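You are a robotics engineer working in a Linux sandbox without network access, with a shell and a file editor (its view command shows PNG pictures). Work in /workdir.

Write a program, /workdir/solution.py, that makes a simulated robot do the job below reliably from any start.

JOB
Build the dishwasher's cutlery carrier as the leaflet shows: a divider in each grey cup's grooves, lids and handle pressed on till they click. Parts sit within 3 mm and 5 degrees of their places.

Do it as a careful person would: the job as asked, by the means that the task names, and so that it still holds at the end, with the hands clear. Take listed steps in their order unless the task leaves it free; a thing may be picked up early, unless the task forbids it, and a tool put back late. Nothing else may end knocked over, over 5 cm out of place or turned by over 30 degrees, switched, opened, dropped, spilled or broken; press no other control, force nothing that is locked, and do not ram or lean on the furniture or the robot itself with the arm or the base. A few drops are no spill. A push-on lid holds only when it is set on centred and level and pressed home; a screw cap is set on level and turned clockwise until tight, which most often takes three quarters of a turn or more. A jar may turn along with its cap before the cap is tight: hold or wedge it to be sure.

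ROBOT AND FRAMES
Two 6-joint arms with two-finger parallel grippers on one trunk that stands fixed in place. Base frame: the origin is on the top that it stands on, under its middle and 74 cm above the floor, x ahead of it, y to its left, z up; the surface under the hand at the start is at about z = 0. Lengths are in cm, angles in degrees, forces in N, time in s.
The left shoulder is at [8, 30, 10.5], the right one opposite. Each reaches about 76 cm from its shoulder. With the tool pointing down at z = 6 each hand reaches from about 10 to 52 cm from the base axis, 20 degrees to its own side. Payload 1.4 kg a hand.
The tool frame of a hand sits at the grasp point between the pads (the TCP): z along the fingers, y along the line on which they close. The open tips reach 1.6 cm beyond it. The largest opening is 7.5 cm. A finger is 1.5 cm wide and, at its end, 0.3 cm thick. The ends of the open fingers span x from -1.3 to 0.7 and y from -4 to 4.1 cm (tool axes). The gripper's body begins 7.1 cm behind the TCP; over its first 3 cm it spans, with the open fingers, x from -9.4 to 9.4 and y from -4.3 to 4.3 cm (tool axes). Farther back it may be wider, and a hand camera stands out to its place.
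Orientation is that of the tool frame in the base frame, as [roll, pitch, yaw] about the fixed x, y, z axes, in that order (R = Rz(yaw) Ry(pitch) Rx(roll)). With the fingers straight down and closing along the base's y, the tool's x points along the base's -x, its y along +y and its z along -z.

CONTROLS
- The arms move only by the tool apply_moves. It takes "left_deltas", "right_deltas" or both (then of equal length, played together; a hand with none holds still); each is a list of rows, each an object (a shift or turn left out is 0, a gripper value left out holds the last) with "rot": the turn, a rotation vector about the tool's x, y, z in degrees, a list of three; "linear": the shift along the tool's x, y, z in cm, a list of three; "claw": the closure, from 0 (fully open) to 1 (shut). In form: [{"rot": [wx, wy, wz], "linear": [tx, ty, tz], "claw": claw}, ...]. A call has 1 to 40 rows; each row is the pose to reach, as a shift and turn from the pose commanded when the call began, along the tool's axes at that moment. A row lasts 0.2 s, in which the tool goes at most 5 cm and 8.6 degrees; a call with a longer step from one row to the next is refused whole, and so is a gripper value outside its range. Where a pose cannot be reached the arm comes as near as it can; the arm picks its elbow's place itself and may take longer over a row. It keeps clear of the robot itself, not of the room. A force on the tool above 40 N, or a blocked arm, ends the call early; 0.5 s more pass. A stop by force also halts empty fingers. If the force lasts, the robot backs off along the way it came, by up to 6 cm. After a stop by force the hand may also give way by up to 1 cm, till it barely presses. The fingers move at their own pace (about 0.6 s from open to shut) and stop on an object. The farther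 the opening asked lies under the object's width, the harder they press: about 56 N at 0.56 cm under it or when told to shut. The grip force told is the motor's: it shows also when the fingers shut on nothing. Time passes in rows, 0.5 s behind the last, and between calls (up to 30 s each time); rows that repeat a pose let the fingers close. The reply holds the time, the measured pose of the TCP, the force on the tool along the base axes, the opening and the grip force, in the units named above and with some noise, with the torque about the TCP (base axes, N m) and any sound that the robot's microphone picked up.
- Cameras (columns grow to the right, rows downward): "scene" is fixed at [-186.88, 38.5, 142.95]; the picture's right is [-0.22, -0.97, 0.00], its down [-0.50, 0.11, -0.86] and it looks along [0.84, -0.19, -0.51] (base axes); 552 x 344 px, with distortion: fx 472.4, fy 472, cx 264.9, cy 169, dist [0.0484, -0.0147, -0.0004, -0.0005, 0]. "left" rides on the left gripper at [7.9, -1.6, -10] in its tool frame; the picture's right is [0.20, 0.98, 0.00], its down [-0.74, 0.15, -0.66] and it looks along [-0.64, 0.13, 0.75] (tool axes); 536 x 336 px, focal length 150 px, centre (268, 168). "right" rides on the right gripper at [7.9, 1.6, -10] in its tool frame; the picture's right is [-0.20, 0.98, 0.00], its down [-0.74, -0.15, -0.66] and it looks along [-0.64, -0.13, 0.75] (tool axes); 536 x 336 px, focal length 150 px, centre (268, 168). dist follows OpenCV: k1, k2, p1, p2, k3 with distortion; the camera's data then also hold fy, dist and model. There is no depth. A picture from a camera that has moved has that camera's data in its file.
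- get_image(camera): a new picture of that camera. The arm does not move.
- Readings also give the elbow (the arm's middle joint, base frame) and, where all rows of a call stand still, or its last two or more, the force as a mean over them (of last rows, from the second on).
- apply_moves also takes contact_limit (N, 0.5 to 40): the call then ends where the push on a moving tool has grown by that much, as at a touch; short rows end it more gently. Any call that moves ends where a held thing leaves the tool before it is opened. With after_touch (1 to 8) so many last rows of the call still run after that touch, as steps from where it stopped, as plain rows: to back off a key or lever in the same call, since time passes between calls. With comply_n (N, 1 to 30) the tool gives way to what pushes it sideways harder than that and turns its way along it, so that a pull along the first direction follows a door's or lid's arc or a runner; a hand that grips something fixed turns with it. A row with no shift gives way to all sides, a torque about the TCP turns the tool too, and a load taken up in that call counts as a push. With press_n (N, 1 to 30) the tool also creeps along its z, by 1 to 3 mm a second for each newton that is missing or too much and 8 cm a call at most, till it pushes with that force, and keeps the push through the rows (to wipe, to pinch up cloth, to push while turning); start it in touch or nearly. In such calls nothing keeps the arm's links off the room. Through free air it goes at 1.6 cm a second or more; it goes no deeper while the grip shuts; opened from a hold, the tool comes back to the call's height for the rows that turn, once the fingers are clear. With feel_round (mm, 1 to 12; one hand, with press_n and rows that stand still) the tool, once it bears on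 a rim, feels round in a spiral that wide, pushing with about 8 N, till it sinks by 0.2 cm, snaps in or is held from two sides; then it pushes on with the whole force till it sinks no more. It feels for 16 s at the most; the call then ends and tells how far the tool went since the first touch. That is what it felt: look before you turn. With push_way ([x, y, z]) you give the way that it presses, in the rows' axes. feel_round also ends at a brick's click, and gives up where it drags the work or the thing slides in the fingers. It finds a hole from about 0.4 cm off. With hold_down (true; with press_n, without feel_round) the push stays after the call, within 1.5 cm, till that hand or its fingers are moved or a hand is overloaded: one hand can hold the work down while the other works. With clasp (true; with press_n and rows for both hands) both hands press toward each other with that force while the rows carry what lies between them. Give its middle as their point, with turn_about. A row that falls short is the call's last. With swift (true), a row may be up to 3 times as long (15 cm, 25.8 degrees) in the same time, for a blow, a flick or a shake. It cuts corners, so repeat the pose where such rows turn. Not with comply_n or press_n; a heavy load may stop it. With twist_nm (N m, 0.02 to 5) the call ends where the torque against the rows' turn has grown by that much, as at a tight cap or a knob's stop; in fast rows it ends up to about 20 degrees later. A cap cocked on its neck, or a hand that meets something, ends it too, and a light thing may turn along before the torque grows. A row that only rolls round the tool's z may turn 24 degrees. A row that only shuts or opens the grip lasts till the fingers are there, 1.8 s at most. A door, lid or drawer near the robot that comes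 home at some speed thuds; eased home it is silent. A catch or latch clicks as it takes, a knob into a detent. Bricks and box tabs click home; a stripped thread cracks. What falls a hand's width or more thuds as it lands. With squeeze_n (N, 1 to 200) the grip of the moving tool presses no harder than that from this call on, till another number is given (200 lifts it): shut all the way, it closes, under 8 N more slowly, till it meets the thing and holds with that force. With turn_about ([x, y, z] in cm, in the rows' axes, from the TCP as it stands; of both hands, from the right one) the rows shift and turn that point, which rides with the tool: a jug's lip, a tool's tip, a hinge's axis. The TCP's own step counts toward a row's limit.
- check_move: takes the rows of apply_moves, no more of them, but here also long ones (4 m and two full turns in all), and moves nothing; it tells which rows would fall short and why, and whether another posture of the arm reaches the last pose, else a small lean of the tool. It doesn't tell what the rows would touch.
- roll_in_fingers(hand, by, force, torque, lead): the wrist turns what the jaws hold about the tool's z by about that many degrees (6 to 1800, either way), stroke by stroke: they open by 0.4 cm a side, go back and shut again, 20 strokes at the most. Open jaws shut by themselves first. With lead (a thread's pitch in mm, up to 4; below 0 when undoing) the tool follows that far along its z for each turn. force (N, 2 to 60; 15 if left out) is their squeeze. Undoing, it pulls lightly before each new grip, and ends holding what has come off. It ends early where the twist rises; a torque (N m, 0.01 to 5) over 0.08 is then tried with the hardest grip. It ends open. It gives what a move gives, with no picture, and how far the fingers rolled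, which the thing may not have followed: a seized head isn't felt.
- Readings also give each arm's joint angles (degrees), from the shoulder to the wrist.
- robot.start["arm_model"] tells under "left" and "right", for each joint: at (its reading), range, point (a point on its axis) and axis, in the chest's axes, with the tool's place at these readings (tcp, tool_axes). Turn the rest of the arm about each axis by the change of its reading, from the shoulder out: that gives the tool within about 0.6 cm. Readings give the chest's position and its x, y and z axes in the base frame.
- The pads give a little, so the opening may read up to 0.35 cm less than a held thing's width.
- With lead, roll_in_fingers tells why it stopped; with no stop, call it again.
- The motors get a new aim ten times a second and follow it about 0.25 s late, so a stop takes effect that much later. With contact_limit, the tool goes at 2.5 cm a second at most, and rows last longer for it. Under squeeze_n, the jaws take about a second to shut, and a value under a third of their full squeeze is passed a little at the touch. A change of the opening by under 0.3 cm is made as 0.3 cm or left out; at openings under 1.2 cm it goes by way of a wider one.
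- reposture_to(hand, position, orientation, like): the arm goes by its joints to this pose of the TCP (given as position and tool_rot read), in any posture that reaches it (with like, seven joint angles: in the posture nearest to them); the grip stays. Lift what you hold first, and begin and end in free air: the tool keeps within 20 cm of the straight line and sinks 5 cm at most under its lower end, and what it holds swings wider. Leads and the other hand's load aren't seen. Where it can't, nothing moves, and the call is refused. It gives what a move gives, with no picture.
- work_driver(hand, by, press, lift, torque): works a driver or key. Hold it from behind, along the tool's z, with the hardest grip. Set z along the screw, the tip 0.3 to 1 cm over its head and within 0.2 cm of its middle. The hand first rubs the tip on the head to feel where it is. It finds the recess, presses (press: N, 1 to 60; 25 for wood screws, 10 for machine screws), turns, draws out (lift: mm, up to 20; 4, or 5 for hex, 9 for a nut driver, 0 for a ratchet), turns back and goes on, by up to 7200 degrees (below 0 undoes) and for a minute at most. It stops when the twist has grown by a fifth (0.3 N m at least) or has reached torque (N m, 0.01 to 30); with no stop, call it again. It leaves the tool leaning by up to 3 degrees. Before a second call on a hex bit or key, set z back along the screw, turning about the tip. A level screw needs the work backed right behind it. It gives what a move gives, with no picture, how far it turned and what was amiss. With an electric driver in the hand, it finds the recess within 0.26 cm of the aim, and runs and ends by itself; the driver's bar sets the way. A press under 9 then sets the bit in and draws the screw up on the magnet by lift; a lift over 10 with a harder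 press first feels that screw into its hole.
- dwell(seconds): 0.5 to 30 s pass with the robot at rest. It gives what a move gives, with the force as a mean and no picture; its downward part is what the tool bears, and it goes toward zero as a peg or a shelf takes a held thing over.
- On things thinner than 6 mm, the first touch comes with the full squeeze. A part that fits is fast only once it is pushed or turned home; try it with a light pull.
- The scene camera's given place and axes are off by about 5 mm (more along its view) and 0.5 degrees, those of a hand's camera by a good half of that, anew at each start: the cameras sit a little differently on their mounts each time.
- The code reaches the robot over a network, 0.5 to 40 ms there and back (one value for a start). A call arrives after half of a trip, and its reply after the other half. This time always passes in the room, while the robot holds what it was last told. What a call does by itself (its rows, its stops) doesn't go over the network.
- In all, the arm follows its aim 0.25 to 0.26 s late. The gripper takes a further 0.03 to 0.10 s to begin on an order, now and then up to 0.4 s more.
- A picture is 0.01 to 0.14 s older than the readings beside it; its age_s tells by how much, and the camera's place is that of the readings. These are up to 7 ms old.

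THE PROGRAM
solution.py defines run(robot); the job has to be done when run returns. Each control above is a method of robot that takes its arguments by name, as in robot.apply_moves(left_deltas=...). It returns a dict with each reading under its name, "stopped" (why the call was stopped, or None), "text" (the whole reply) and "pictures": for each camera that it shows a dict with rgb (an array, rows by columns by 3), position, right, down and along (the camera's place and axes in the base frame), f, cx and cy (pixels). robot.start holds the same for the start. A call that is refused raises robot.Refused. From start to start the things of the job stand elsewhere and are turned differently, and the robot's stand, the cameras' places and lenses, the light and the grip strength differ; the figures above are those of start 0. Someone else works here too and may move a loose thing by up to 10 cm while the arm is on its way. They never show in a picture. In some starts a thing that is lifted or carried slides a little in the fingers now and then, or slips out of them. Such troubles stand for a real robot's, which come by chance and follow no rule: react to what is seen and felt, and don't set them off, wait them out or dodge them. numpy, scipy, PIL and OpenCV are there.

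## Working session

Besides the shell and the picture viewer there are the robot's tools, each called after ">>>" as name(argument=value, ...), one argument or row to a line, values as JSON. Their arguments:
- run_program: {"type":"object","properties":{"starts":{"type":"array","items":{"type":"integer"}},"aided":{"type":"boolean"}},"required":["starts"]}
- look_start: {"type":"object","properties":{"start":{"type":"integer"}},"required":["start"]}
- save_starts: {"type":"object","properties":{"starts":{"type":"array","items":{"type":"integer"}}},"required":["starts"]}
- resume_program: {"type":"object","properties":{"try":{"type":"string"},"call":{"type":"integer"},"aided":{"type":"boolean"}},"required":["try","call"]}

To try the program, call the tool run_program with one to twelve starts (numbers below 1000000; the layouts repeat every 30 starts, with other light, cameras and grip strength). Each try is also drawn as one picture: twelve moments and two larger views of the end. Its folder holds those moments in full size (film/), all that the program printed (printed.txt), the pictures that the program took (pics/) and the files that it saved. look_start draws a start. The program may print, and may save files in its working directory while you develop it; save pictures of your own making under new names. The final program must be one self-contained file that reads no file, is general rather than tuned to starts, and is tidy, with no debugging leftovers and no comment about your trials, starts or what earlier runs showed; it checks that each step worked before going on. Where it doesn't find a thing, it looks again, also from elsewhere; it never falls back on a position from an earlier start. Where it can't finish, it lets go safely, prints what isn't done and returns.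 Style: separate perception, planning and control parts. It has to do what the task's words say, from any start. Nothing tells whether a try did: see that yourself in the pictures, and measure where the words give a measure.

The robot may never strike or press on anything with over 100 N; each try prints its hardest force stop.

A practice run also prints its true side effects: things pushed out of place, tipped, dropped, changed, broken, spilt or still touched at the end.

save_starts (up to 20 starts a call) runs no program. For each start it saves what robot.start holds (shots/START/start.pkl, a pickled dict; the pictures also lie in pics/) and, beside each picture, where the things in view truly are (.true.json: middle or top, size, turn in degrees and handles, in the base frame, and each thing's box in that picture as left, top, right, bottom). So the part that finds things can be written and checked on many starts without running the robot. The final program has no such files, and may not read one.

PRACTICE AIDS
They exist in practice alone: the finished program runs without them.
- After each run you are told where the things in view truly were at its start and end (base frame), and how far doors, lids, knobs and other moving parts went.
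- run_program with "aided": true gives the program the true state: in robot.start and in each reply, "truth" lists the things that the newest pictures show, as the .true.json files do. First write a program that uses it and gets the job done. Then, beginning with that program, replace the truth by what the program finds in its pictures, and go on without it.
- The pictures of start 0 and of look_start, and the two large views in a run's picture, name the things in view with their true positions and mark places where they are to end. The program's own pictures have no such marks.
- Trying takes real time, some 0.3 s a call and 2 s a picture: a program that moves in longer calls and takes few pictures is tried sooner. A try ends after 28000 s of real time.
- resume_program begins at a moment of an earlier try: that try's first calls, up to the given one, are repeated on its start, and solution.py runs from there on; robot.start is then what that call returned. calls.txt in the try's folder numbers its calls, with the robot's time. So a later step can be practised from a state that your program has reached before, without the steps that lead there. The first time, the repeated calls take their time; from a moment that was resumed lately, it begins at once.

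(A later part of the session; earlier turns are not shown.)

View /workdir/dev/m.png

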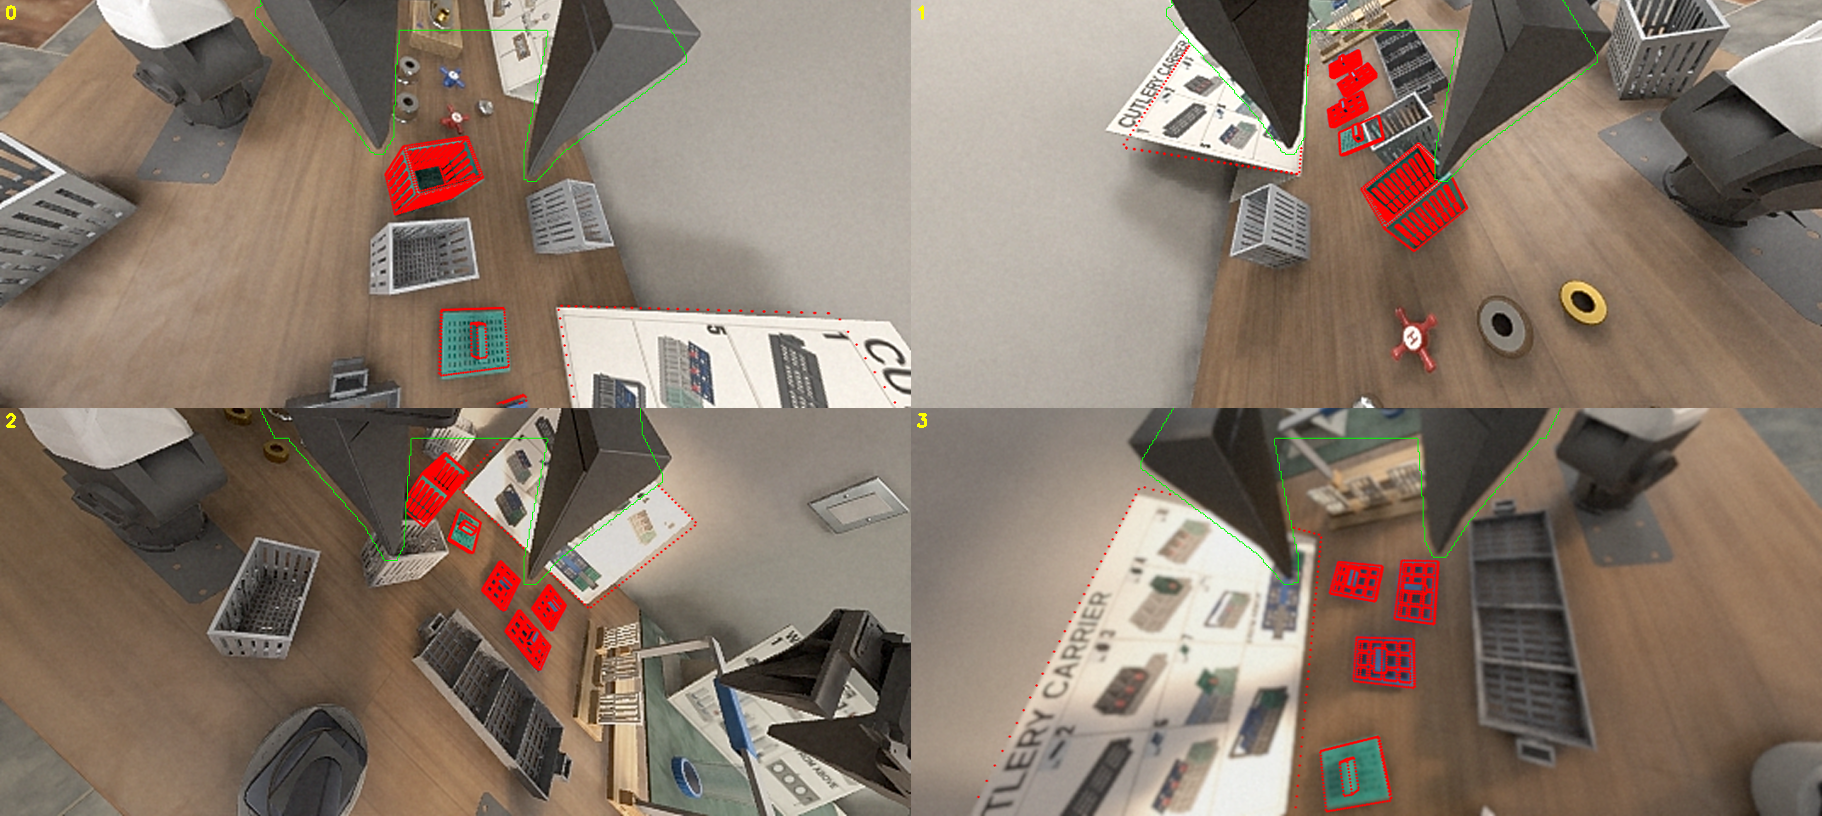

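```bash
cd /workdir && wc -l src/*.py dev/*.py && cat src/a_geometry.py src/b_parts.py
```

```text
   231 src/a_geometry.py
   138 src/b_parts.py
   446 src/c_perception.py
   194 src/d_search.py
   281 src/e_planning.py
   117 src/f_control.py
   159 src/g_job.py
     4 dev/build.py
    27 dev/cal0.py
    28 dev/cal1.py
    29 dev/cal2.py
    55 dev/expl.py
    56 dev/fing.py
    18 dev/geo0.py
    22 dev/geo1.py
    30 dev/geo2.py
    61 dev/geo3.py
    85 dev/harness.py
    64 dev/kin.py
    29 dev/kin0.py
    32 dev/layouts.py
    20 dev/models.py
    16 dev/mont.py
    21 dev/ortho.py
  1565 dev/prog.py
     7 dev/showlog.py
    19 dev/stiff.py
    22 dev/stiff2.py
    28 dev/t_arm.py
    40 dev/t_col.py
    21 dev/t_cover.py
    47 dev/t_feat.py
    17 dev/t_feat2.py
    23 dev/t_find.py
    13 dev/t_plan.py
    20 dev/t_track.py
    19 dev/util.py
    20 dev/view.py
   153 dev/vis.py
    15 dev/zoom.py
  4192 total
"""Builds the dishwasher's cutlery carrier: cups, dividers, lids and handle, in the leaflet's order.

Lengths are in cm and angles in degrees, unless a name says otherwise. A pose is a 4 x 4 matrix.
A twist is a small motion: a shift, then a rotation vector in radians.
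"""
import contextlib
import functools
import itertools

import cv2
import numpy as np
from scipy.linalg import block_diag
from scipy.spatial.transform import Rotation


class Setback(Exception):
    """A step did not work out; the job looks again and goes on from what it sees."""


# ======================================================================================
# Geometry
# ======================================================================================

def shift(x, y, z):
    pose = np.eye(4)
    pose[:3, 3] = x, y, z
    return pose


def turn(axis, degrees):
    """The rotation about 'x', 'y' or 'z'; an array of angles gives an array of poses."""
    angle = np.radians(degrees)
    i, j = {"x": (1, 2), "y": (2, 0), "z": (0, 1)}[axis]
    pose = np.zeros(np.shape(angle) + (4, 4)) + np.eye(4)
    pose[..., i, i] = pose[..., j, j] = np.cos(angle)
    pose[..., j, i] = np.sin(angle)
    pose[..., i, j] = -np.sin(angle)
    return pose


def inverse(pose):
    result = np.zeros_like(pose)
    result[..., :3, :3] = np.swapaxes(pose[..., :3, :3], -1, -2)
    result[..., :3, 3:] = -result[..., :3, :3] @ pose[..., :3, 3:]
    result[..., 3, 3] = 1
    return result


def carry(pose, points):
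    return points @ np.swapaxes(pose[..., :3, :3], -1, -2) + pose[..., None, :3, 3]


def from_twist(twist):
    pose = shift(*twist[:3])
    pose[:3, :3] = cv2.Rodrigues(np.array(twist[3:], float))[0]
    return pose


def to_twist(pose):
    return np.r_[pose[:3, 3], Rotation.from_matrix(pose[:3, :3]).as_rotvec()]


def adjoint(pose):
    """Turns a twist in the pose's own axes into one in its parent's axes."""
    x, y, z = pose[:3, 3]
    result = np.zeros((6, 6))
    result[:3, :3] = result[3:, 3:] = pose[:3, :3]
    result[:3, 3:] = np.array([[0, -z, y], [z, 0, -x], [-y, x, 0]]) @ pose[:3, :3]
    return result


def spread(*sigmas, about=np.eye(4)):
    """The covariance of a twist, from three deviations in cm and three in degrees along a pose's axes."""
    return adjoint(about) * np.r_[sigmas[:3], np.radians(sigmas[3:])] ** 2 @ adjoint(about).T


def gap(a, b):
    """The distance and the angle between two poses."""
    twist = to_twist(inverse(a) @ b)
    return np.linalg.norm(twist[:3]), np.degrees(np.linalg.norm(twist[3:]))


def heading(pose):
    return np.degrees(np.arctan2(pose[1, 0], pose[0, 0]))


def on_table(x, y, yaw):
    """A level pose at the table's height; arrays of the three give an array of poses."""
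    pose = turn("z", yaw)
    pose[..., 0, 3], pose[..., 1, 3] = x, y
    return pose


def pointing_down(position, yaw=0.0, pitch=0.0):
    """A tool pose whose camera faces along yaw, the fingers leaning that way by pitch."""
    return shift(*position) @ turn("z", yaw) @ turn("y", 180 - pitch)


def raised(pose, height):
    return shift(0, 0, height) @ pose


def between(a, b, share):
    return a @ from_twist(share * to_twist(inverse(a) @ b))


def beads(start, end, step):
    count = int(np.ceil(np.linalg.norm(np.subtract(end, start)[:3]) / step)) + 1
    return np.linspace(start, end, count)


# ======================================================================================
# The robot's build
# ======================================================================================

SIDES = {"left": 1, "right": -1}
JOINT_LOW = np.array([-148.0, -88, 2, -88, 2, -118])
JOINT_HIGH = np.array([173.0, 118, 175, 88, 178, 118])
UPPER_ARM, FOREARM, WRIST_LINK = 26.4, np.array([24.5, 0, 6.0]), 7.4
TOOL = shift(16.63, 0, -4.4) @ turn("y", 90)
OPEN = 7.5


def arm_base(sign):
    return shift(6, 30 * sign, 10.49)


def link_frames(sign, joints):
    """The frames of the six joints and of the tool, for one posture or an array of them."""
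    q = np.moveaxis(joints, -1, 0)
    steps = [turn("z", -sign * q[0]),
             shift(2, 0, 0) @ turn("y", q[1]),
             shift(0, 0, UPPER_ARM) @ turn("y", q[2] - 90),
             shift(*FOREARM) @ turn("y", q[3]),
             shift(WRIST_LINK, 0, 0) @ turn("z", sign * (q[4] - 90)),
             turn("x", -sign * q[5]),
             TOOL]
    return list(itertools.accumulate(steps, np.matmul, initial=arm_base(sign)))[1:]


def joint_axes(sign, frames):
    """Each joint's twist per radian, as columns, in the base frame."""
    columns = [(-sign, 2), (1, 1), (1, 1), (1, 1), (sign, 2), (-sign, 0)]
    axes = np.stack([way * f[..., :3, k] for (way, k), f in zip(columns, frames)], -2)
    origins = np.stack([f[..., :3, 3] for f in frames[:6]], -2)
    return np.swapaxes(np.concatenate([np.cross(origins, axes), axes], -1), -1, -2)


def solve_joints(sign, tool):
    """The elbow-up posture that gives a tool pose (or an array of them); NaN beyond reach."""
    wrist = inverse(arm_base(sign)) @ tool @ inverse(TOOL)
    x, y, z = np.moveaxis(wrist[..., :3, 3], -1, 0)
    azimuth = np.degrees(np.arctan2(y, x))
    local = turn("z", -azimuth) @ wrist
    side = np.degrees(np.arcsin(np.clip(local[..., 1, 0], -1, 1)))
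    pitch = (np.degrees(np.arctan2(-local[..., 2, 0], local[..., 0, 0])) + 90) % 360 - 90
    rest = turn("z", -side) @ turn("y", -pitch) @ local
    roll = np.degrees(np.arctan2(rest[..., 2, 1], rest[..., 1, 1]))
    out = np.hypot(x, y) - 2 - WRIST_LINK * np.cos(np.radians(pitch))
    up = z + WRIST_LINK * np.sin(np.radians(pitch))
    span, fore = np.hypot(out, up), np.linalg.norm(FOREARM)
    with np.errstate(invalid="ignore"):
        at_elbow = np.arccos((UPPER_ARM ** 2 + fore ** 2 - span ** 2) / (2 * UPPER_ARM * fore))
        at_shoulder = np.arccos((UPPER_ARM ** 2 + span ** 2 - fore ** 2) / (2 * UPPER_ARM * span))
    shoulder = np.degrees(np.arctan2(out, up) - at_shoulder)
    elbow = 180 - np.degrees(at_elbow - np.arctan2(FOREARM[2], FOREARM[0]))
    return np.stack([-sign * azimuth, shoulder, elbow, pitch - shoulder - elbow + 90,
                     90 + sign * side, -sign * roll], -1)


def joint_room(joints):
    """Degrees left to the nearest joint limit."""
    return np.nan_to_num(np.minimum(joints - JOINT_LOW, JOINT_HIGH - joints).min(-1), nan=-99)


def gravity_torques(sign, frames):
    """What the links' weight puts on each joint, in N m."""
    masses = [(1, (0, 0, 13), 1.4), (2, (12, 0, 5), 1.0), (3, (5, 0, 2), 0.45),
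              (4, (0, 0, 0), 0.4), (5, (7, 0, 0), 0.7)]
    axes = joint_axes(sign, frames)
    torques = 0
    for link, centre, mass in masses:
        x, y = np.moveaxis((frames[link] @ np.r_[centre, 1])[..., :2, None], -2, 0)
        rise = axes[..., 2, :] + axes[..., 3, :] * y - axes[..., 4, :] * x
        torques = torques - 0.098 * mass * rise * (np.arange(6) <= link)
    return torques


def camera_mount(sign):
    pose = shift(7.92, -1.64 * sign, -10.02)
    axes = [[0.2035 * sign, 0.979, 0], [-0.7385, 0.1535 * sign, -0.6566], [-0.643, 0.1337 * sign, 0.7542]]
    pose[:3, :3] = Rotation.from_matrix(np.transpose(axes)).as_matrix()
    return pose


# A finger's corners in the tool frame; y counts outward from its gripping face.
FINGER = np.array([[0.75, 0, 1.4], [0.75, 0.25, 1.4], [-0.5, 0, 1.6], [-0.5, 0.25, 1.6],
                   [0.8, 0, -1.3], [0.8, 0.75, -1.3], [-2.4, 0, -1.3], [-2.4, 0.75, -1.3],
                   [0.8, 0, -5.6], [0.8, 2.45, -5.6], [-5.8, 0, -5.6], [-5.8, 2.5, -5.6]])

# The outline of the open right hand as its camera sees it: line ends in the tool frame.
HAND_OUTLINE = np.array([
    [-5.20, 6.43, -6.10, 0.73, 6.22, -6.27], [0.80, 6.17, -5.54, 0.83, 4.52, -1.64],
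    [0.83, 4.40, -1.23, 0.83, 3.98, 1.07], [-4.53, 3.81, -5.17, -0.26, 3.65, 0.97],
    [0.69, -6.02, -6.82, 0.67, -6.03, -5.08], [0.69, -5.98, -4.89, 0.68, -4.48, -1.25],
    [0.70, -4.38, -0.83, 0.76, -3.95, 1.13], [-4.14, -3.68, -3.78, -0.40, -3.63, 1.14],
    [-0.02, 2.99, -7.10, -0.04, 0.16, -7.12], [0.48, -0.46, -6.35, 0.46, -1.54, -6.32],
    [-4.02, 2.76, -10.17, -4.02, 2.83, -9.19], [-4.05, -2.87, -10.15, -4.03, -2.91, -9.01],
]).reshape(-1, 2, 3)


def finger_corners(opening):
    return [(FINGER + [0, opening / 2, 0]) * [1, way, 1] for way in (1, -1)]


# Balls that enclose the arm: link, then x, y, z and radius of the first and the last ball of a row.
ARM_BALLS = [(1, (0, 0, 7, 5), (0, 0, 26.4, 4.8)), (2, (3, 0, 5, 4), (24.5, 0, 6, 4)),
             (3, (3, 0, 0, 4), (7.4, 0, 4, 4.5)), (5, (0, 0, 0, 3.8), (6, 0, 0, 3.5)),
             (6, (-7.8, -4.4, -7.6, 1.8), (-7.8, 4.4, -7.6, 1.8)),
             (6, (-4.4, -4.4, -7.6, 1.9), (-4.4, 4.4, -7.6, 1.9)),
             (6, (-0.8, -4.4, -7.6, 1.8), (-0.8, 4.4, -7.6, 1.8)),
             (6, (1, 0, -12, 1.8), (6, 0, -11, 1.8)), (6, (8.5, -1.6, -10.7, 2), (8.5, 1.6, -10.7, 2))]


def arm_balls(frames):
    """Centres and radii of the balls round an arm, its fingers left out."""
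    rows = [(link, beads(first, last, 0.9 * first[3])) for link, first, last in ARM_BALLS]
    return (np.concatenate([carry(frames[link], row[:, :3]) for link, row in rows], -2),
            np.concatenate([row[:, 3] for _, row in rows]))


# ======================================================================================
# The parts
# ======================================================================================

class Solid:
    """A shape that is symmetric in x and y, built by adding and cutting out boxes in turn.

    A box is (x0, x1, y0, y1, z0, z1, filled). The shape keeps points along its edges.
    """

    def __init__(self, boxes, spacing=0.3):
        mirrored = [(np.round([sorted((sx * b[0], sx * b[1])), sorted((sy * b[2], sy * b[3])), b[4:6]], 3), b[6])
                    for b in boxes for sx in (1, -1) for sy in (1, -1)]
        self.cuts = [np.unique([ends[axis] for ends, _ in mirrored]) for axis in range(3)]
        self.filled = np.zeros([len(c) + 1 for c in self.cuts], bool)
        for ends, filled in mirrored:
            self.filled[tuple(slice(*np.searchsorted(c, e) + 1) for c, e in zip(self.cuts, ends))] = filled
        self.low, self.high = (np.array([c[end] for c in self.cuts]) for end in (0, -1))
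        rows = np.concatenate([row for axis in range(3) for row in self._edges(axis, spacing)])
        self.points, self.along, self.outward = rows[:, :3], rows[:, 3:6], rows[:, 6:9]
        self.convex = rows[:, 9] > 0

    def _edges(self, a, spacing):
        """Yields rows of point, direction, outward signs and convexity for the edges along axis a."""
        b, c = (a + 1) % 3, (a + 2) % 3
        cells = self.filled.transpose(a, b, c).astype(int)
        codes = cells[:, :-1, :-1] + 2 * cells[:, 1:, :-1] + 4 * cells[:, :-1, 1:] + 8 * cells[:, 1:, 1:]
        corners = {1: (1, 1, 1), 2: (-1, 1, 1), 4: (1, -1, 1), 8: (-1, -1, 1),
                   14: (-1, -1, 0), 13: (1, -1, 0), 11: (-1, 1, 0), 7: (1, 1, 0)}
        for j, k in zip(*np.nonzero(np.isin(codes, list(corners)).any(0))):
            stop = 0
            for code, run in itertools.groupby(codes[:, j, k]):
                start, stop = stop, stop + len(list(run))
                if code not in corners:
                    continue
                first, last = self.cuts[a][start - 1], self.cuts[a][stop - 1]
                if last - first > 0.32:
                    rows = np.zeros((max(1, round((last - first) / spacing)), 10))
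                    rows[:, a] = first + (np.arange(len(rows)) + 0.5) / len(rows) * (last - first)
                    rows[:, [b, c, 3 + a]] = self.cuts[b][j], self.cuts[c][k], 1
                    rows[:, [6 + b, 6 + c, 9]] = corners[code]
                    yield rows

    def hides(self, eye, points):
        """Whether the shape lies between the eye and each point."""
        rays = points - eye
        rays[np.abs(rays) < 1e-9] = 1e-9
        ends = np.stack([self.low - eye, self.high - eye])[:, None] / rays
        near, far = np.maximum(ends.min(0).max(1), 0), np.minimum(ends.max(0).min(1), 1)
        hidden = np.zeros(len(points), bool)
        index = np.nonzero(near < far)[0]
        if len(index):
            rays = rays[index]
            steps = np.concatenate([(c - e) / r[:, None] for c, e, r in zip(self.cuts, eye, rays.T)], 1)
            steps = np.sort(np.clip(steps, near[index, None], far[index, None]), 1)
            row, column = np.nonzero(np.diff(steps) > 1e-6)
            middles = eye + (steps[row, column] + steps[row, column + 1])[:, None] / 2 * rays[row]
            inside = self.filled[tuple(np.searchsorted(c, m) for c, m in zip(self.cuts, middles.T))]
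            hidden[index[row[inside]]] = True
        return hidden


CUBE = np.array(list(itertools.product((-1, 1), repeat=3)))
WOOD, GREY, GREEN, BLUE = range(4)


class Kind:
    """A sort of thing: its plain body (boxes), the hue of each box and the openings that detail it."""

    def __init__(self, name, hues, body, details=(), spacing=0.3):
        self.name, self.rests, self.least_quality = name, [np.eye(4)], 0.25
        self.plain = Solid([box + (True,) for box in body], spacing)
        self.fine = Solid([box + (True,) for box in body] + list(details), spacing)
        corners = np.reshape(body, (-1, 3, 2))
        self.box_middles, self.box_halves = corners.mean(2), np.diff(corners)[..., 0] / 2
        grids = [itertools.product(*(beads([a], [b], 1.5)[:, 0] for a, b in box)) for box in corners]
        grid = np.array([point for grid in grids for point in grid])
        self.dots = np.unique(np.round(np.concatenate([grid, grid * [-1, -1, 1]]), 2), axis=0)
        self.middle = (self.plain.low + self.plain.high) / 2
        self.boxes = np.array([(middle + half * CUBE) * [way, way, 1]
                               for middle, half in zip(self.box_middles, self.box_halves) for way in (1, -1)])
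        self.box_hues = np.repeat(np.broadcast_to(hues, len(body)), 2)

    def distance(self, points):
        """How far points in the thing's own axes are from its body; below zero inside it."""
        folded = np.c_[np.abs(points[:, :2]), points[:, 2]]
        beyond = np.abs(folded[:, None] - self.box_middles) - self.box_halves
        return (np.linalg.norm(np.maximum(beyond, 0), axis=2) + np.minimum(beyond.max(2), 0)).min(1)


def holes(xs, ys, zs):
    return [(*x, *y, *z, False) for x in xs for y in ys for z in zs]


def slots(middles, width):
    return [(m - width / 2, m + width / 2) for m in middles]


CUP_HEIGHT, CUP_FLOOR = 10.0, 0.3
CUP_BODY = [(2.6, 2.9, -4.5, 4.5, 0, 10), (-2.9, 2.9, 4.2, 4.5, 0, 10), (-2.9, 2.9, -4.5, 4.5, 0, 0.3)]
CUP_SLOTS = (holes(slots((0, 1.04, 2.08), 0.4), [(4.2, 4.5)], [(1, 3.6), (4.2, 8.8)])
             + holes([(2.6, 2.9)], slots(0.975 * np.arange(0.5, 4), 0.4), [(1, 3.6), (4.2, 8.8)]))
LID_BODY = [(-2.9, 2.9, -4.5, 4.5, 0.7, 1), (-1.5, 1.5, -0.57, 0.57, 1, 2.6)]
LID_SKIRT = [(2.4, 2.55, 0, 4.15, 0, 0.7, True), (0, 2.55, 4.0, 4.15, 0, 0.7, True)]

GREY_CUP = Kind("grey cup", GREY, CUP_BODY, CUP_SLOTS)
GREEN_CUP = Kind("green cup", GREEN, CUP_BODY, CUP_SLOTS)
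BLUE_LID = Kind("slotted lid", BLUE, LID_BODY,
                LID_SKIRT + holes([(0, 0.8), (1.13, 2.4)], [(0.17, 2.08), (2.42, 4)], [(0.7, 1)]))
GREEN_LID = Kind("mesh lid", GREEN, LID_BODY, LID_SKIRT)
DIVIDER = Kind("divider", GREY, [(-2.55, 2.55, -0.13, 0.13, 0, 8.9)],
               holes([(0, 0.26), (0.76, 1.28), (1.78, 2.05)], [(0, 0.13)], [(0.5, 4.2), (4.7, 8.4)]))
FRAME = Kind("frame", GREY,
             [(-12.5, 12.5, -4.85, 4.85, 0, 0.35), (-12.5, 12.5, 4.62, 4.85, 0, 2.85),
              (-0.1, 0.1, -4.85, 4.85, 0, 2.85), (6.1, 6.3, -4.85, 4.85, 0, 2.85),
              (12.3, 12.5, -4.85, 4.85, 0, 2.85), (13.0, 14.45, -1.43, 1.43, 0, 3.6)],
             holes([(k * 1.045 + 0.21, min(k * 1.045 + 0.84, 12.1)) for k in range(12)],
                   [(0.2, 2.22), (2.62, 4.4)], [(0, 0.35)])
             + [(12.5, 14.8, 0, 1.2, 0, 0.35, True), (12.5, 13.0, 0, 0.8, 0, 2.5, True),
                (13.27, 14.2, 0, 1.18, 0.35, 3.6, False)])
HANDLE = Kind("handle", (GREY, GREY, BLUE), [(13.45, 14.05, -1, 1, 0, 17.6), (-14.05, 14.05, -1, 1, 16.95, 17.6),
                                  (-5.5, 5.5, -1.15, 1.15, 16.05, 17.75)])
DIVIDER_STAND = Kind("divider stand", WOOD, [(-11.5, 11.5, -3, 3, 0, 1.2), (-3, 3, -0.6, 0.6, 0, 3),
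                                               (4.8, 10.8, -0.6, 0.6, 0, 3)], spacing=0.5)
HANDLE_STAND = Kind("handle stand", WOOD, [(-15, 15, -3, 3, 0, 1.2), (13, 14.5, -1.45, 1.45, 0, 3.4)],
                    spacing=0.5)
LEAFLET = Kind("leaflet", GREY, [(-21, 21, -0.1, 0.1, 0, 28.2)], spacing=1.0)
TRUNK = Kind("trunk", GREY, [(-5.5, 5.5, -5.5, 5.5, 0, 7), (-3.5, 3.5, -3.5, 3.5, 0, 12), (-2, 2, -2, 2, 0, 70)],
             spacing=3)

LEAFLET.rests, LEAFLET.least_quality = [turn("x", 20)], 0.12

CUPS, LIDS = (GREY_CUP, GREEN_CUP), (BLUE_LID, GREEN_LID)
STAND_FLOOR, DIVIDER_PITCH = 1.2, 7.8
FRAME_FLOOR, FRAME_WALL, SOCKET_TOP, BAY_PITCH = 0.35, 2.85, 3.6, 6.2
LID_SKIRT_HEIGHT = 0.7
```

```bash
cd /workdir && cat src/c_perception.py
```

```text
# ======================================================================================
# Perception
# ======================================================================================

class Picture:
    """A hand camera's picture, prepared for measuring edges and colours."""

    def __init__(self, shot, hand):
        rgb = shot["rgb"].astype(np.float32)
        self.height, self.width = rgb.shape[:2]
        self.focal, self.centre = shot["f"], np.array([shot["cx"], shot["cy"]]) - 0.5
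        self.tone = cv2.GaussianBlur(np.log(rgb + 20), (0, 0), 0.6)
        self.rgb, self.hand, self.joints = rgb, hand, hand.joints
        self.blind = np.zeros(rgb.shape[:2], np.uint8)
        self.cover_hand(inverse(hand.mount()), hand.opening)

    def cover_hand(self, tool_in_camera, opening):
        """Marks the pixels that the camera's own hand takes up."""
        housing = np.array([[73, 168], [-47, 168], [-87, 128], [-117, 83], [-104, 56], [108, 56], [103, 108]])
        cv2.fillPoly(self.blind, [np.int32(housing * [-self.hand.sign, 1] + self.centre + 0.5)], 1)
        for corners in finger_corners(opening):
            for piece in (corners[:8], corners[4:]):
                pixels = np.int32(np.round(self.project(carry(tool_in_camera, piece))))
                cv2.fillConvexPoly(self.blind, cv2.convexHull(pixels), 1)
        self.blind = cv2.dilate(self.blind, np.ones((5, 5), np.uint8))

    def to_camera(self):
        return inverse(self.hand.frames(self.joints)[-1] @ self.hand.mount())

    def size_of(self, kind, pose):
        """How large a thing at this pose in the camera shows."""
        points = carry(pose, kind.plain.points[::8])
        return np.sum(self.shows(points) / np.maximum(np.linalg.norm(points, axis=1), 15) ** 2)

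    def project(self, points):
        return self.focal * points[..., :2] / np.maximum(points[..., 2:], 0.5) + self.centre

    def shows(self, points):
        """Whether points (in the camera's axes) fall into the free part of the picture."""
        pixels = self.project(points)
        inside = (points[..., 2] > 1.5) & (pixels > 2).all(-1) & (pixels < [self.width - 3, self.height - 3]).all(-1)
        return inside & (self.lookup(self.blind, pixels) == 0)

    def lookup(self, layer, pixels):
        columns = np.clip(pixels[..., 0] + 0.5, 0, self.width - 1).astype(int)
        rows = np.clip(pixels[..., 1] + 0.5, 0, self.height - 1).astype(int)
        return layer[rows, columns]

    def hues(self):
        """Each pixel's class of colour; the hand's dark grey housing gives the white balance."""
        housing = self.rgb[-28:-4, self.width // 2 - 18:self.width // 2 + 18].mean((0, 1))
        tone = np.log(cv2.GaussianBlur(self.rgb, (0, 0), 0.7) + 5) - np.log(housing + 5)
        chroma = tone[..., [0, 2]] - tone[..., [1]]
        classes = {WOOD: (0.2, -0.22), GREY: (0, 0), GREEN: (-0.7, -0.06), BLUE: (-0.4, 0.4)}
        return np.argmin([np.sum((chroma - np.float32(classes[hue])) ** 2, -1) for hue in sorted(classes)], 0)

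    def directions(self):
        """For each pixel and eight directions, how well an edge nearby runs that way."""
        grey = self.tone.mean(2, keepdims=True)
        vivid = grey + 2 * (self.tone - grey)
        dx, dy = (cv2.Sobel(vivid, -1, *order, scale=1 / 8) for order in ((1, 0), (0, 1)))
        xx, yy, xy = (np.mean(product, 2) for product in (dx * dx, dy * dy, dx * dy))
        strength, across = (xx + yy) / (xx + yy + 0.05 ** 2), np.arctan2(2 * xy, xx - yy)
        layers = np.dstack([strength * np.maximum(-np.cos(across - k * np.pi / 4), 0) ** 3 for k in range(8)])
        layers = cv2.GaussianBlur(cv2.dilate(np.float32(layers), np.ones((3, 3))), (0, 0), 1.0)
        return layers - 0.5 * cv2.blur(layers, (15, 15))

    def edges_across(self, pixels, normals, reach):
        """Scans across each pixel in half-pixel steps: the edges' offsets and strengths (0 to 1)."""
        steps = np.arange(-reach - 1, reach + 1.1, 0.5, dtype=np.float32)
        line = np.float32(pixels)[:, None] + steps[:, None] * np.float32(normals)[:, None]
        sideways = np.float32(normals[:, None, ::-1] * [1, -1])
        profile = sum(cv2.remap(self.tone, line + k * sideways, None, cv2.INTER_LINEAR,
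                                borderMode=cv2.BORDER_REPLICATE) for k in (-1, 0, 1)) / 3
        red, green, blue = np.moveaxis(profile[:, 2:] - profile[:, :-2], -1, 0)
        grey = (red + green + blue) / 3
        slope = np.sqrt(grey ** 2 + 4 * ((red - grey) ** 2 + (green - grey) ** 2 + (blue - grey) ** 2))
        before, here, after = slope[:, :-2], slope[:, 1:-1], slope[:, 2:]
        peak = (here >= after) & (here > before)
        offsets = steps[2:-2] + 0.25 * peak * (before - after) / np.minimum(before - 2 * here + after, -1e-6)
        return offsets, peak * here ** 2 / (here ** 2 + 0.06 ** 2)


class Edges:
    """Points on a thing's edges, in its own axes, that a picture should show."""

    def __init__(self, picture, points, along):
        self.picture, self.points, self.along = picture, points, along
        self.share, self.clarity = 1.0, np.ones(len(points))

    @classmethod
    def in_view(cls, picture, solid, pose, screens=(), most=600):
        """The solid's edges that neither it nor the screens (solid, pose in the camera) hide."""
        eye = inverse(pose)[:3, 3]
        facing = ((eye - solid.points) * solid.outward > 0).sum(1)
        index = np.nonzero(np.where(solid.convex, facing > 0, facing == 2))[0]
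        lifted = solid.points + 0.02 * solid.outward
        index = index[~solid.hides(eye, lifted[index])]
        unscreened = max(len(index), 1)
        index = index[picture.shows(carry(pose, solid.points[index]))]
        for other, other_pose in screens:
            camera = inverse(other_pose)
            index = index[~other.hides(camera[:3, 3], carry(camera @ pose, lifted[index]))]
        chosen = index[np.linspace(0, len(index) - 1, min(len(index), most)).astype(int)]
        edges = cls(picture, solid.points[chosen], solid.along[chosen])
        edges.share = len(index) / unscreened
        if len(index):
            edges.discount_crowded(pose, solid.points[index], solid.along[index])
        return edges

    def discount_crowded(self, pose, points, along):
        """Trusts an edge less where a parallel one runs too near for the picture to tell them apart."""
        pixels, normals, _, _ = self.linearise(pose)
        apart = np.float32(self.picture.project(carry(pose, points)))[None] - np.float32(pixels)[:, None]
        across = np.abs(apart[..., 0] * normals[:, :1] + apart[..., 1] * normals[:, 1:])
        lengthwise = np.abs(apart[..., 0] * normals[:, 1:] - apart[..., 1] * normals[:, :1])
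        rival = (across > 0.4) & (lengthwise < 2.5) & (self.along @ along.T > 0.5)
        self.clarity = np.clip((np.where(rival, across, 9).min(1) / 2.5) ** 2, 0.15, 1)

    def linearise(self, pose):
        """Pixels, normals, the pixels' shift along these per twist of the thing, and weights."""
        points, along = carry(pose, self.points), self.along @ pose[:3, :3].T
        depth = np.maximum(points[:, 2:], 1.0)
        tangents = along[:, :2] * depth - points[:, :2] * along[:, 2:]
        lengths = np.linalg.norm(tangents, axis=1, keepdims=True) + 1e-9
        normals = tangents[:, ::-1] * [-1, 1] / lengths
        scale = self.picture.focal / depth
        gradient = np.c_[normals, -(normals * points[:, :2] / depth).sum(1)] * scale @ pose[:3, :3]
        weights = np.minimum(0.15 * lengths * scale / depth, 1)[:, 0] * self.clarity
        return self.picture.project(points), normals, np.c_[gradient, np.cross(self.points, gradient)], weights

    def doubt(self, pose, covariance):
        """How many pixels the edges may be off."""
        _, _, jacobian, weights = self.linearise(pose)
        return np.sqrt(np.average((jacobian @ covariance * jacobian).sum(1), weights=weights))

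    def search(self, pose, twist, covariance, scale, rng):
        """The best of many twists that move the edges by about `scale` pixels."""
        pixels, normals, jacobian, weights = self.linearise(pose @ from_twist(twist))
        prior = np.linalg.inv(covariance)
        narrowed = np.linalg.inv(prior + jacobian.T * weights @ jacobian / (weights.sum() * scale ** 2))
        trials = rng.standard_normal((700, 6)) @ np.linalg.cholesky(narrowed).T * 1.3
        trials[0] = 0
        reach, width = np.ceil(3 * scale), max(0.8, scale / 3)
        _, strengths = self.picture.edges_across(pixels, normals, reach)
        table = np.zeros_like(strengths)
        for k in range(-int(4 * width), int(4 * width) + 1):
            np.maximum(table, np.roll(strengths, k, 1) * np.float32(np.exp(-(k / width) ** 2 / 8)), out=table)
        table[:, [0, -1]] = 0.2
        columns = np.clip(2 * (np.float32(trials) @ np.float32(jacobian.T) + reach) + 0.5, 0, table.shape[1] - 1)
        scores = table[np.arange(len(table)), columns.astype(np.int32)] @ weights / weights.sum()
        trials += twist
        return trials[np.argmax(scores - 0.004 * (trials @ prior * trials).sum(1))]

    def refine(self, pose, twist, covariance):
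        """Draws the edges onto the nearest ones in the picture: twist, its information and a score."""
        prior = np.linalg.inv(covariance)
        for width in (1.5, 1.2, 1.0, 0.8, 0.8):
            pixels, normals, jacobian, weights = self.linearise(pose @ from_twist(twist))
            offsets, strengths = self.picture.edges_across(pixels, normals, np.ceil(2.5 * width))
            strengths = strengths * np.exp(-0.5 * (offsets / width) ** 2)
            best = np.arange(len(pixels)), strengths.argmax(1)
            independent = 30 / (30 + weights.sum())
            weighted = jacobian.T * weights * strengths[best] * independent / (0.5 * width) ** 2
            information = weighted @ jacobian
            twist = twist + np.linalg.solve(information + prior, weighted @ offsets[best] - prior @ twist)
        return twist, information, np.average(strengths[best], weights=weights)


class Fit:
    """Where a picture shows a thing that was expected at `pose` in the camera, give or take `covariance`."""

    def __init__(self, picture, kind, pose, covariance, screens, rng):
        self.score = self.size = self.doubt = 0.0
        edges, twist = Edges.in_view(picture, kind.plain, pose, screens, 250), np.zeros(6)
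        self.share = edges.share
        if len(edges.points) < 15:
            return
        self.doubt = edges.doubt(pose, covariance)
        scale = min(1.5 * self.doubt, 14)
        while scale > 4:
            twist = edges.search(pose, twist, covariance, scale, rng)
            scale /= 2
        edges = Edges.in_view(picture, kind.fine, pose @ from_twist(twist), screens)
        if len(edges.points) < 15:
            return
        while scale > 1.2:
            twist = edges.search(pose, twist, covariance, scale, rng)
            scale /= 2
        twist, self.information, self.score = edges.refine(pose, twist, covariance)
        self.pull = np.linalg.solve(covariance, twist)
        self.pose = pose @ from_twist(twist)
        self.size = edges.linearise(self.pose)[3].sum()

    def good(self):
        """A strong match, the stronger where it could have caught the wrong edges."""
        return self.size > 25 and self.score > (0.45 if self.share > 0.55 or self.doubt < 2.5 else 0.62)


class Hand:
    """What is known of one arm: its readings, and by how much the true hand lies off them."""

    BASE, OFFSET, SAG, PLAY, TOOL, MOUNT = (slice(k, k + 6) for k in range(0, 36, 6))
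    PLAY_COVARIANCE = np.diag([0.15, 0.15, 0.2, 0.25, 0.3, 0.3]) ** 2

    def __init__(self, world, side):
        self.world, self.side, self.sign = world, side, SIDES[side]
        mean = np.zeros(36)
        mean[self.BASE] = 0, 0, -0.3, 0, np.radians(-1.1), 0
        mean[self.SAG] = 0, 0.07, 0.07, 0.5, 0.15, 0
        self.slot = world.extend(mean, block_diag(
            spread(0.8, 0.3, 0.4, 0.3, 0.5, 0.3), np.diag([0.5, 0.6, 1, 1, 1.3, 2]) ** 2,
            np.diag([0.01, 0.04, 0.1, 0.2, 0.2, 0.01]) ** 2, self.PLAY_COVARIANCE,
            spread(0.25, 0.25, 0.3, 0.3, 0.3, 0.3), spread(0.15, 0.16, 0.25, 0.2, 0.2, 0.2)))
        self.joints, self.opening = np.zeros(6), OPEN

    def read(self, reply):
        tool = shift(*reply[self.side + "_position"])
        tool[:3, :3] = Rotation.from_euler("xyz", reply[self.side + "_tool_rot"], degrees=True).as_matrix()
        joints, finer = np.delete(reply[self.side + "_joint angles"], 2), solve_joints(self.sign, tool)
        if np.all(np.abs(finer - joints) < 1):
            joints = finer
        self.assume(joints)
        self.opening = reply[self.side + "_grip_width"]

    def assume(self, joints):
        """Takes the arm to stand at these readings; the joints' play is forgotten as far as they differ."""
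        moved = np.abs(joints - self.joints)
        kept = np.exp(-(moved + 0.3 * moved.max()) / 25)
        self.world.fade(self.slot[self.PLAY], kept, self.PLAY_COVARIANCE * (1 - kept ** 2))
        self.joints = joints

    def frames(self, joints):
        """The true frames of links and tool at these joint readings."""
        errors = self.world.state[self.slot]
        sag = errors[self.SAG] * gravity_torques(self.sign, link_frames(self.sign, joints))
        base = arm_base(self.sign) @ from_twist(errors[self.BASE]) @ inverse(arm_base(self.sign))
        frames = [base @ f for f in link_frames(self.sign, joints + errors[self.OFFSET] + errors[self.PLAY] + sag)]
        frames[-1] = frames[-1] @ from_twist(errors[self.TOOL])
        return frames

    def joints_for(self, tool):
        """The joint readings at which the tool truly has this pose (or array of poses)."""
        joints = wanted = solve_joints(self.sign, tool)
        for _ in range(3):
            joints = joints + wanted - solve_joints(self.sign, self.frames(joints)[-1])
        return joints

    def pose(self):
        return self.frames(self.joints)[-1]

    def mount(self):
        return camera_mount(self.sign) @ from_twist(self.world.state[self.slot[self.MOUNT]])

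    def camera(self):
        return self.pose() @ self.mount()

    def locate(self):
        """The tool's pose, and its twist in the base frame per change of the world's state."""
        frames = self.frames(self.joints)
        per_degree = np.radians(joint_axes(self.sign, frames))
        torques = gravity_torques(self.sign, frames)
        jacobian = np.zeros((6, len(self.world.state)))
        jacobian[:, self.slot[:self.MOUNT.start]] = np.hstack([
            adjoint(arm_base(self.sign)), per_degree, per_degree * torques, per_degree, adjoint(frames[-1])])
        return frames[-1], jacobian

    def locate_camera(self):
        tool, jacobian = self.locate()
        camera = tool @ self.mount()
        jacobian[:, self.slot[self.MOUNT]] = adjoint(camera)
        return camera, jacobian


class Part:
    """A thing whose pose is tracked: on the table, in a hand or seated in another part."""

    def __init__(self, world, kind):
        self.world, self.kind, self.found = world, kind, False
        self.slot = world.extend(np.zeros(6), np.eye(6))
        self.parent, self.anchor, self.slack = None, np.eye(4), np.zeros((6, 6))

    def put(self, parent, pose, covariance, slack=None):
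        """Sets the pose anew, in the axes of the parent (None for the table).

        The slack tells how the part may shift unnoticed; it is the covariance if left out.
        """
        self.parent, self.anchor, self.slack = parent, pose, covariance if slack is None else slack
        self.world.fade(self.slot, np.zeros(6), covariance)
        self.found = True

    def lay(self, pose, sigma=0.3):
        """Sets the pose anew as one of rest on the table."""
        level = inverse(pose) @ shift(*pose[:2, 3], 0)
        self.put(None, pose, spread(sigma, sigma, 0.02, 0.05, 0.05, min(10 * sigma, 30), about=level),
                 spread(0.3, 0.3, 0.02, 0.05, 0.05, 3, about=level))

    def root(self):
        """The part at the bottom of the assembly that this one is in."""
        return self.parent.root() if isinstance(self.parent, Part) else self

    def members(self):
        return [part for part in self.world.stock if part.root() is self]

    def loosen(self, covariance):
        self.world.fade(self.slot, np.ones(6), covariance)

    def local(self):
        return self.anchor @ from_twist(self.world.state[self.slot])

    def pose(self):
        return self.local() if self.parent is None else self.parent.pose() @ self.local()

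    def locate(self):
        pose, jacobian = np.eye(4), np.zeros((6, len(self.world.state)))
        if self.parent is not None:
            pose, jacobian = self.parent.locate()
        pose = pose @ self.local()
        jacobian[:, self.slot] = adjoint(pose)
        return pose, jacobian


class World:
    """A Kalman filter over both arms' errors and the poses of all things found."""

    def __init__(self):
        self.state, self.covariance = np.zeros(0), np.zeros((0, 0))
        self.rng = np.random.default_rng(0)
        self.hands = {side: Hand(self, side) for side in SIDES}
        self.stock = []

    @property
    def parts(self):
        """The things whose place is known."""
        return [part for part in self.stock if part.root().found]

    def missing(self):
        return [part for part in self.stock if part.root() is part and not part.found]

    def extend(self, mean, covariance):
        self.state, self.covariance = np.r_[self.state, mean], block_diag(self.covariance, covariance)
        return np.arange(len(self.state))[-len(mean):]

    def fade(self, slot, kept, covariance):
        self.state[slot] *= kept
        self.covariance[slot] *= kept[:, None]
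        self.covariance[:, slot] *= kept
        self.covariance[np.ix_(slot, slot)] += covariance

    def add(self, kind, *placing):
        self.stock.append(Part(self, kind))
        if placing:
            self.stock[-1].put(*placing)
        return self.stock[-1]

    def all(self, kind):
        return [part for part in self.parts if part.kind is kind]

    def load(self, hand):
        """The part in that hand, if any."""
        return next((part for part in self.parts if part.parent is hand), None)

    def seen_from(self, hand, thing):
        """A thing's pose in the hand's camera, and its own twist per change of the state."""
        camera, camera_jacobian = hand.locate_camera()
        pose, jacobian = thing.locate()
        return inverse(camera) @ pose, adjoint(inverse(pose)) @ (jacobian - camera_jacobian)

    def absorb(self, hand, thing, measured, information, pull):
        """Corrects the state by a fit: the thing's pose in the camera, and which way the edges still pull it."""
        start = self.state.copy()
        for _ in range(2):
            pose, jacobian = self.seen_from(hand, thing)
            cross = self.covariance @ jacobian.T
            gain = cross @ np.linalg.inv(np.eye(6) + information @ jacobian @ cross)
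            miss = to_twist(inverse(pose) @ measured) + jacobian @ (self.state - start)
            self.state = start + gain @ (pull + information @ miss)
        self.covariance -= gain @ information @ cross.T
        self.covariance = (self.covariance + self.covariance.T) / 2

    def measure_mount(self, hand, picture):
        """Finds how the camera sits on the open hand from the hand's outline."""
        lines = HAND_OUTLINE * [1, -hand.sign, 1]
        points = np.concatenate([np.linspace(a, b, 21)[1::2] for a, b in lines])
        along = np.repeat(lines[:, 1] - lines[:, 0], 10, 0)
        edges = Edges(picture, points, along / np.linalg.norm(along, axis=1, keepdims=True))
        pose, jacobian = self.seen_from(hand, hand)
        covariance, twist = jacobian @ self.covariance @ jacobian.T, np.zeros(6)
        for scale in (6, 3, 1.5):
            twist = edges.search(pose, twist, covariance, scale, self.rng)
        twist, information, score = edges.refine(pose, twist, covariance)
        if score > 0.45:
            self.absorb(hand, hand, pose @ from_twist(twist), information, np.linalg.solve(covariance, twist))

    @contextlib.contextmanager
    def as_in(self, picture):
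        """Takes the arm to stand, for a while, as it did when it took an earlier picture."""
        now = picture.hand.joints
        picture.hand.assume(picture.joints)
        yield picture.hand
        picture.hand.assume(now)

    @contextlib.contextmanager
    def on_trial(self, missing):
        """Undoes what is learnt while a missing thing is tried at some place."""
        before = self.state.copy(), self.covariance.copy()
        yield
        (self.state, self.covariance), missing.found = before, False

    def screens(self, hand):
        """Each known thing's pose in the hand's camera."""
        camera = inverse(hand.camera())
        return {part: camera @ part.pose() for part in self.parts}

    def fit(self, hand, picture, part):
        """Fits one part, or finds it a little shifted, and takes a good fit in."""
        pose, jacobian = self.seen_from(hand, part)
        screens = [(other.kind.plain, place) for other, place in self.screens(hand).items() if other is not part]
        covariance, root = jacobian @ self.covariance @ jacobian.T, part.root()
        fit = Fit(picture, part.kind, pose, covariance, screens, self.rng)
        if fit.score < 0.7 and fit.share > 0.25:
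            lever = jacobian[:, root.slot]
            shifted = Fit(picture, part.kind, pose, covariance + lever @ root.slack @ lever.T, screens, self.rng)
            if shifted.good() and shifted.score > fit.score + 0.05:
                root.loosen(root.slack)
                fit = shifted
        if fit.good():
            self.absorb(hand, part, fit.pose, fit.information, fit.pull)
        return fit

    def largest_first(self, hand, picture):
        screens = self.screens(hand)
        return sorted(screens, key=lambda part: -picture.size_of(part.kind, screens[part]))

    def track(self, hand, picture, wanted=(), most=6):
        """Fits the wanted things and those that show best, and returns their fits."""
        order = [part for rank, part in enumerate(self.largest_first(hand, picture)) if rank < most or part in wanted]
        fits = {}
        for part in order + list(wanted):
            if part not in fits or not fits[part].good():
                fits[part] = self.fit(hand, picture, part)
        return fits
```

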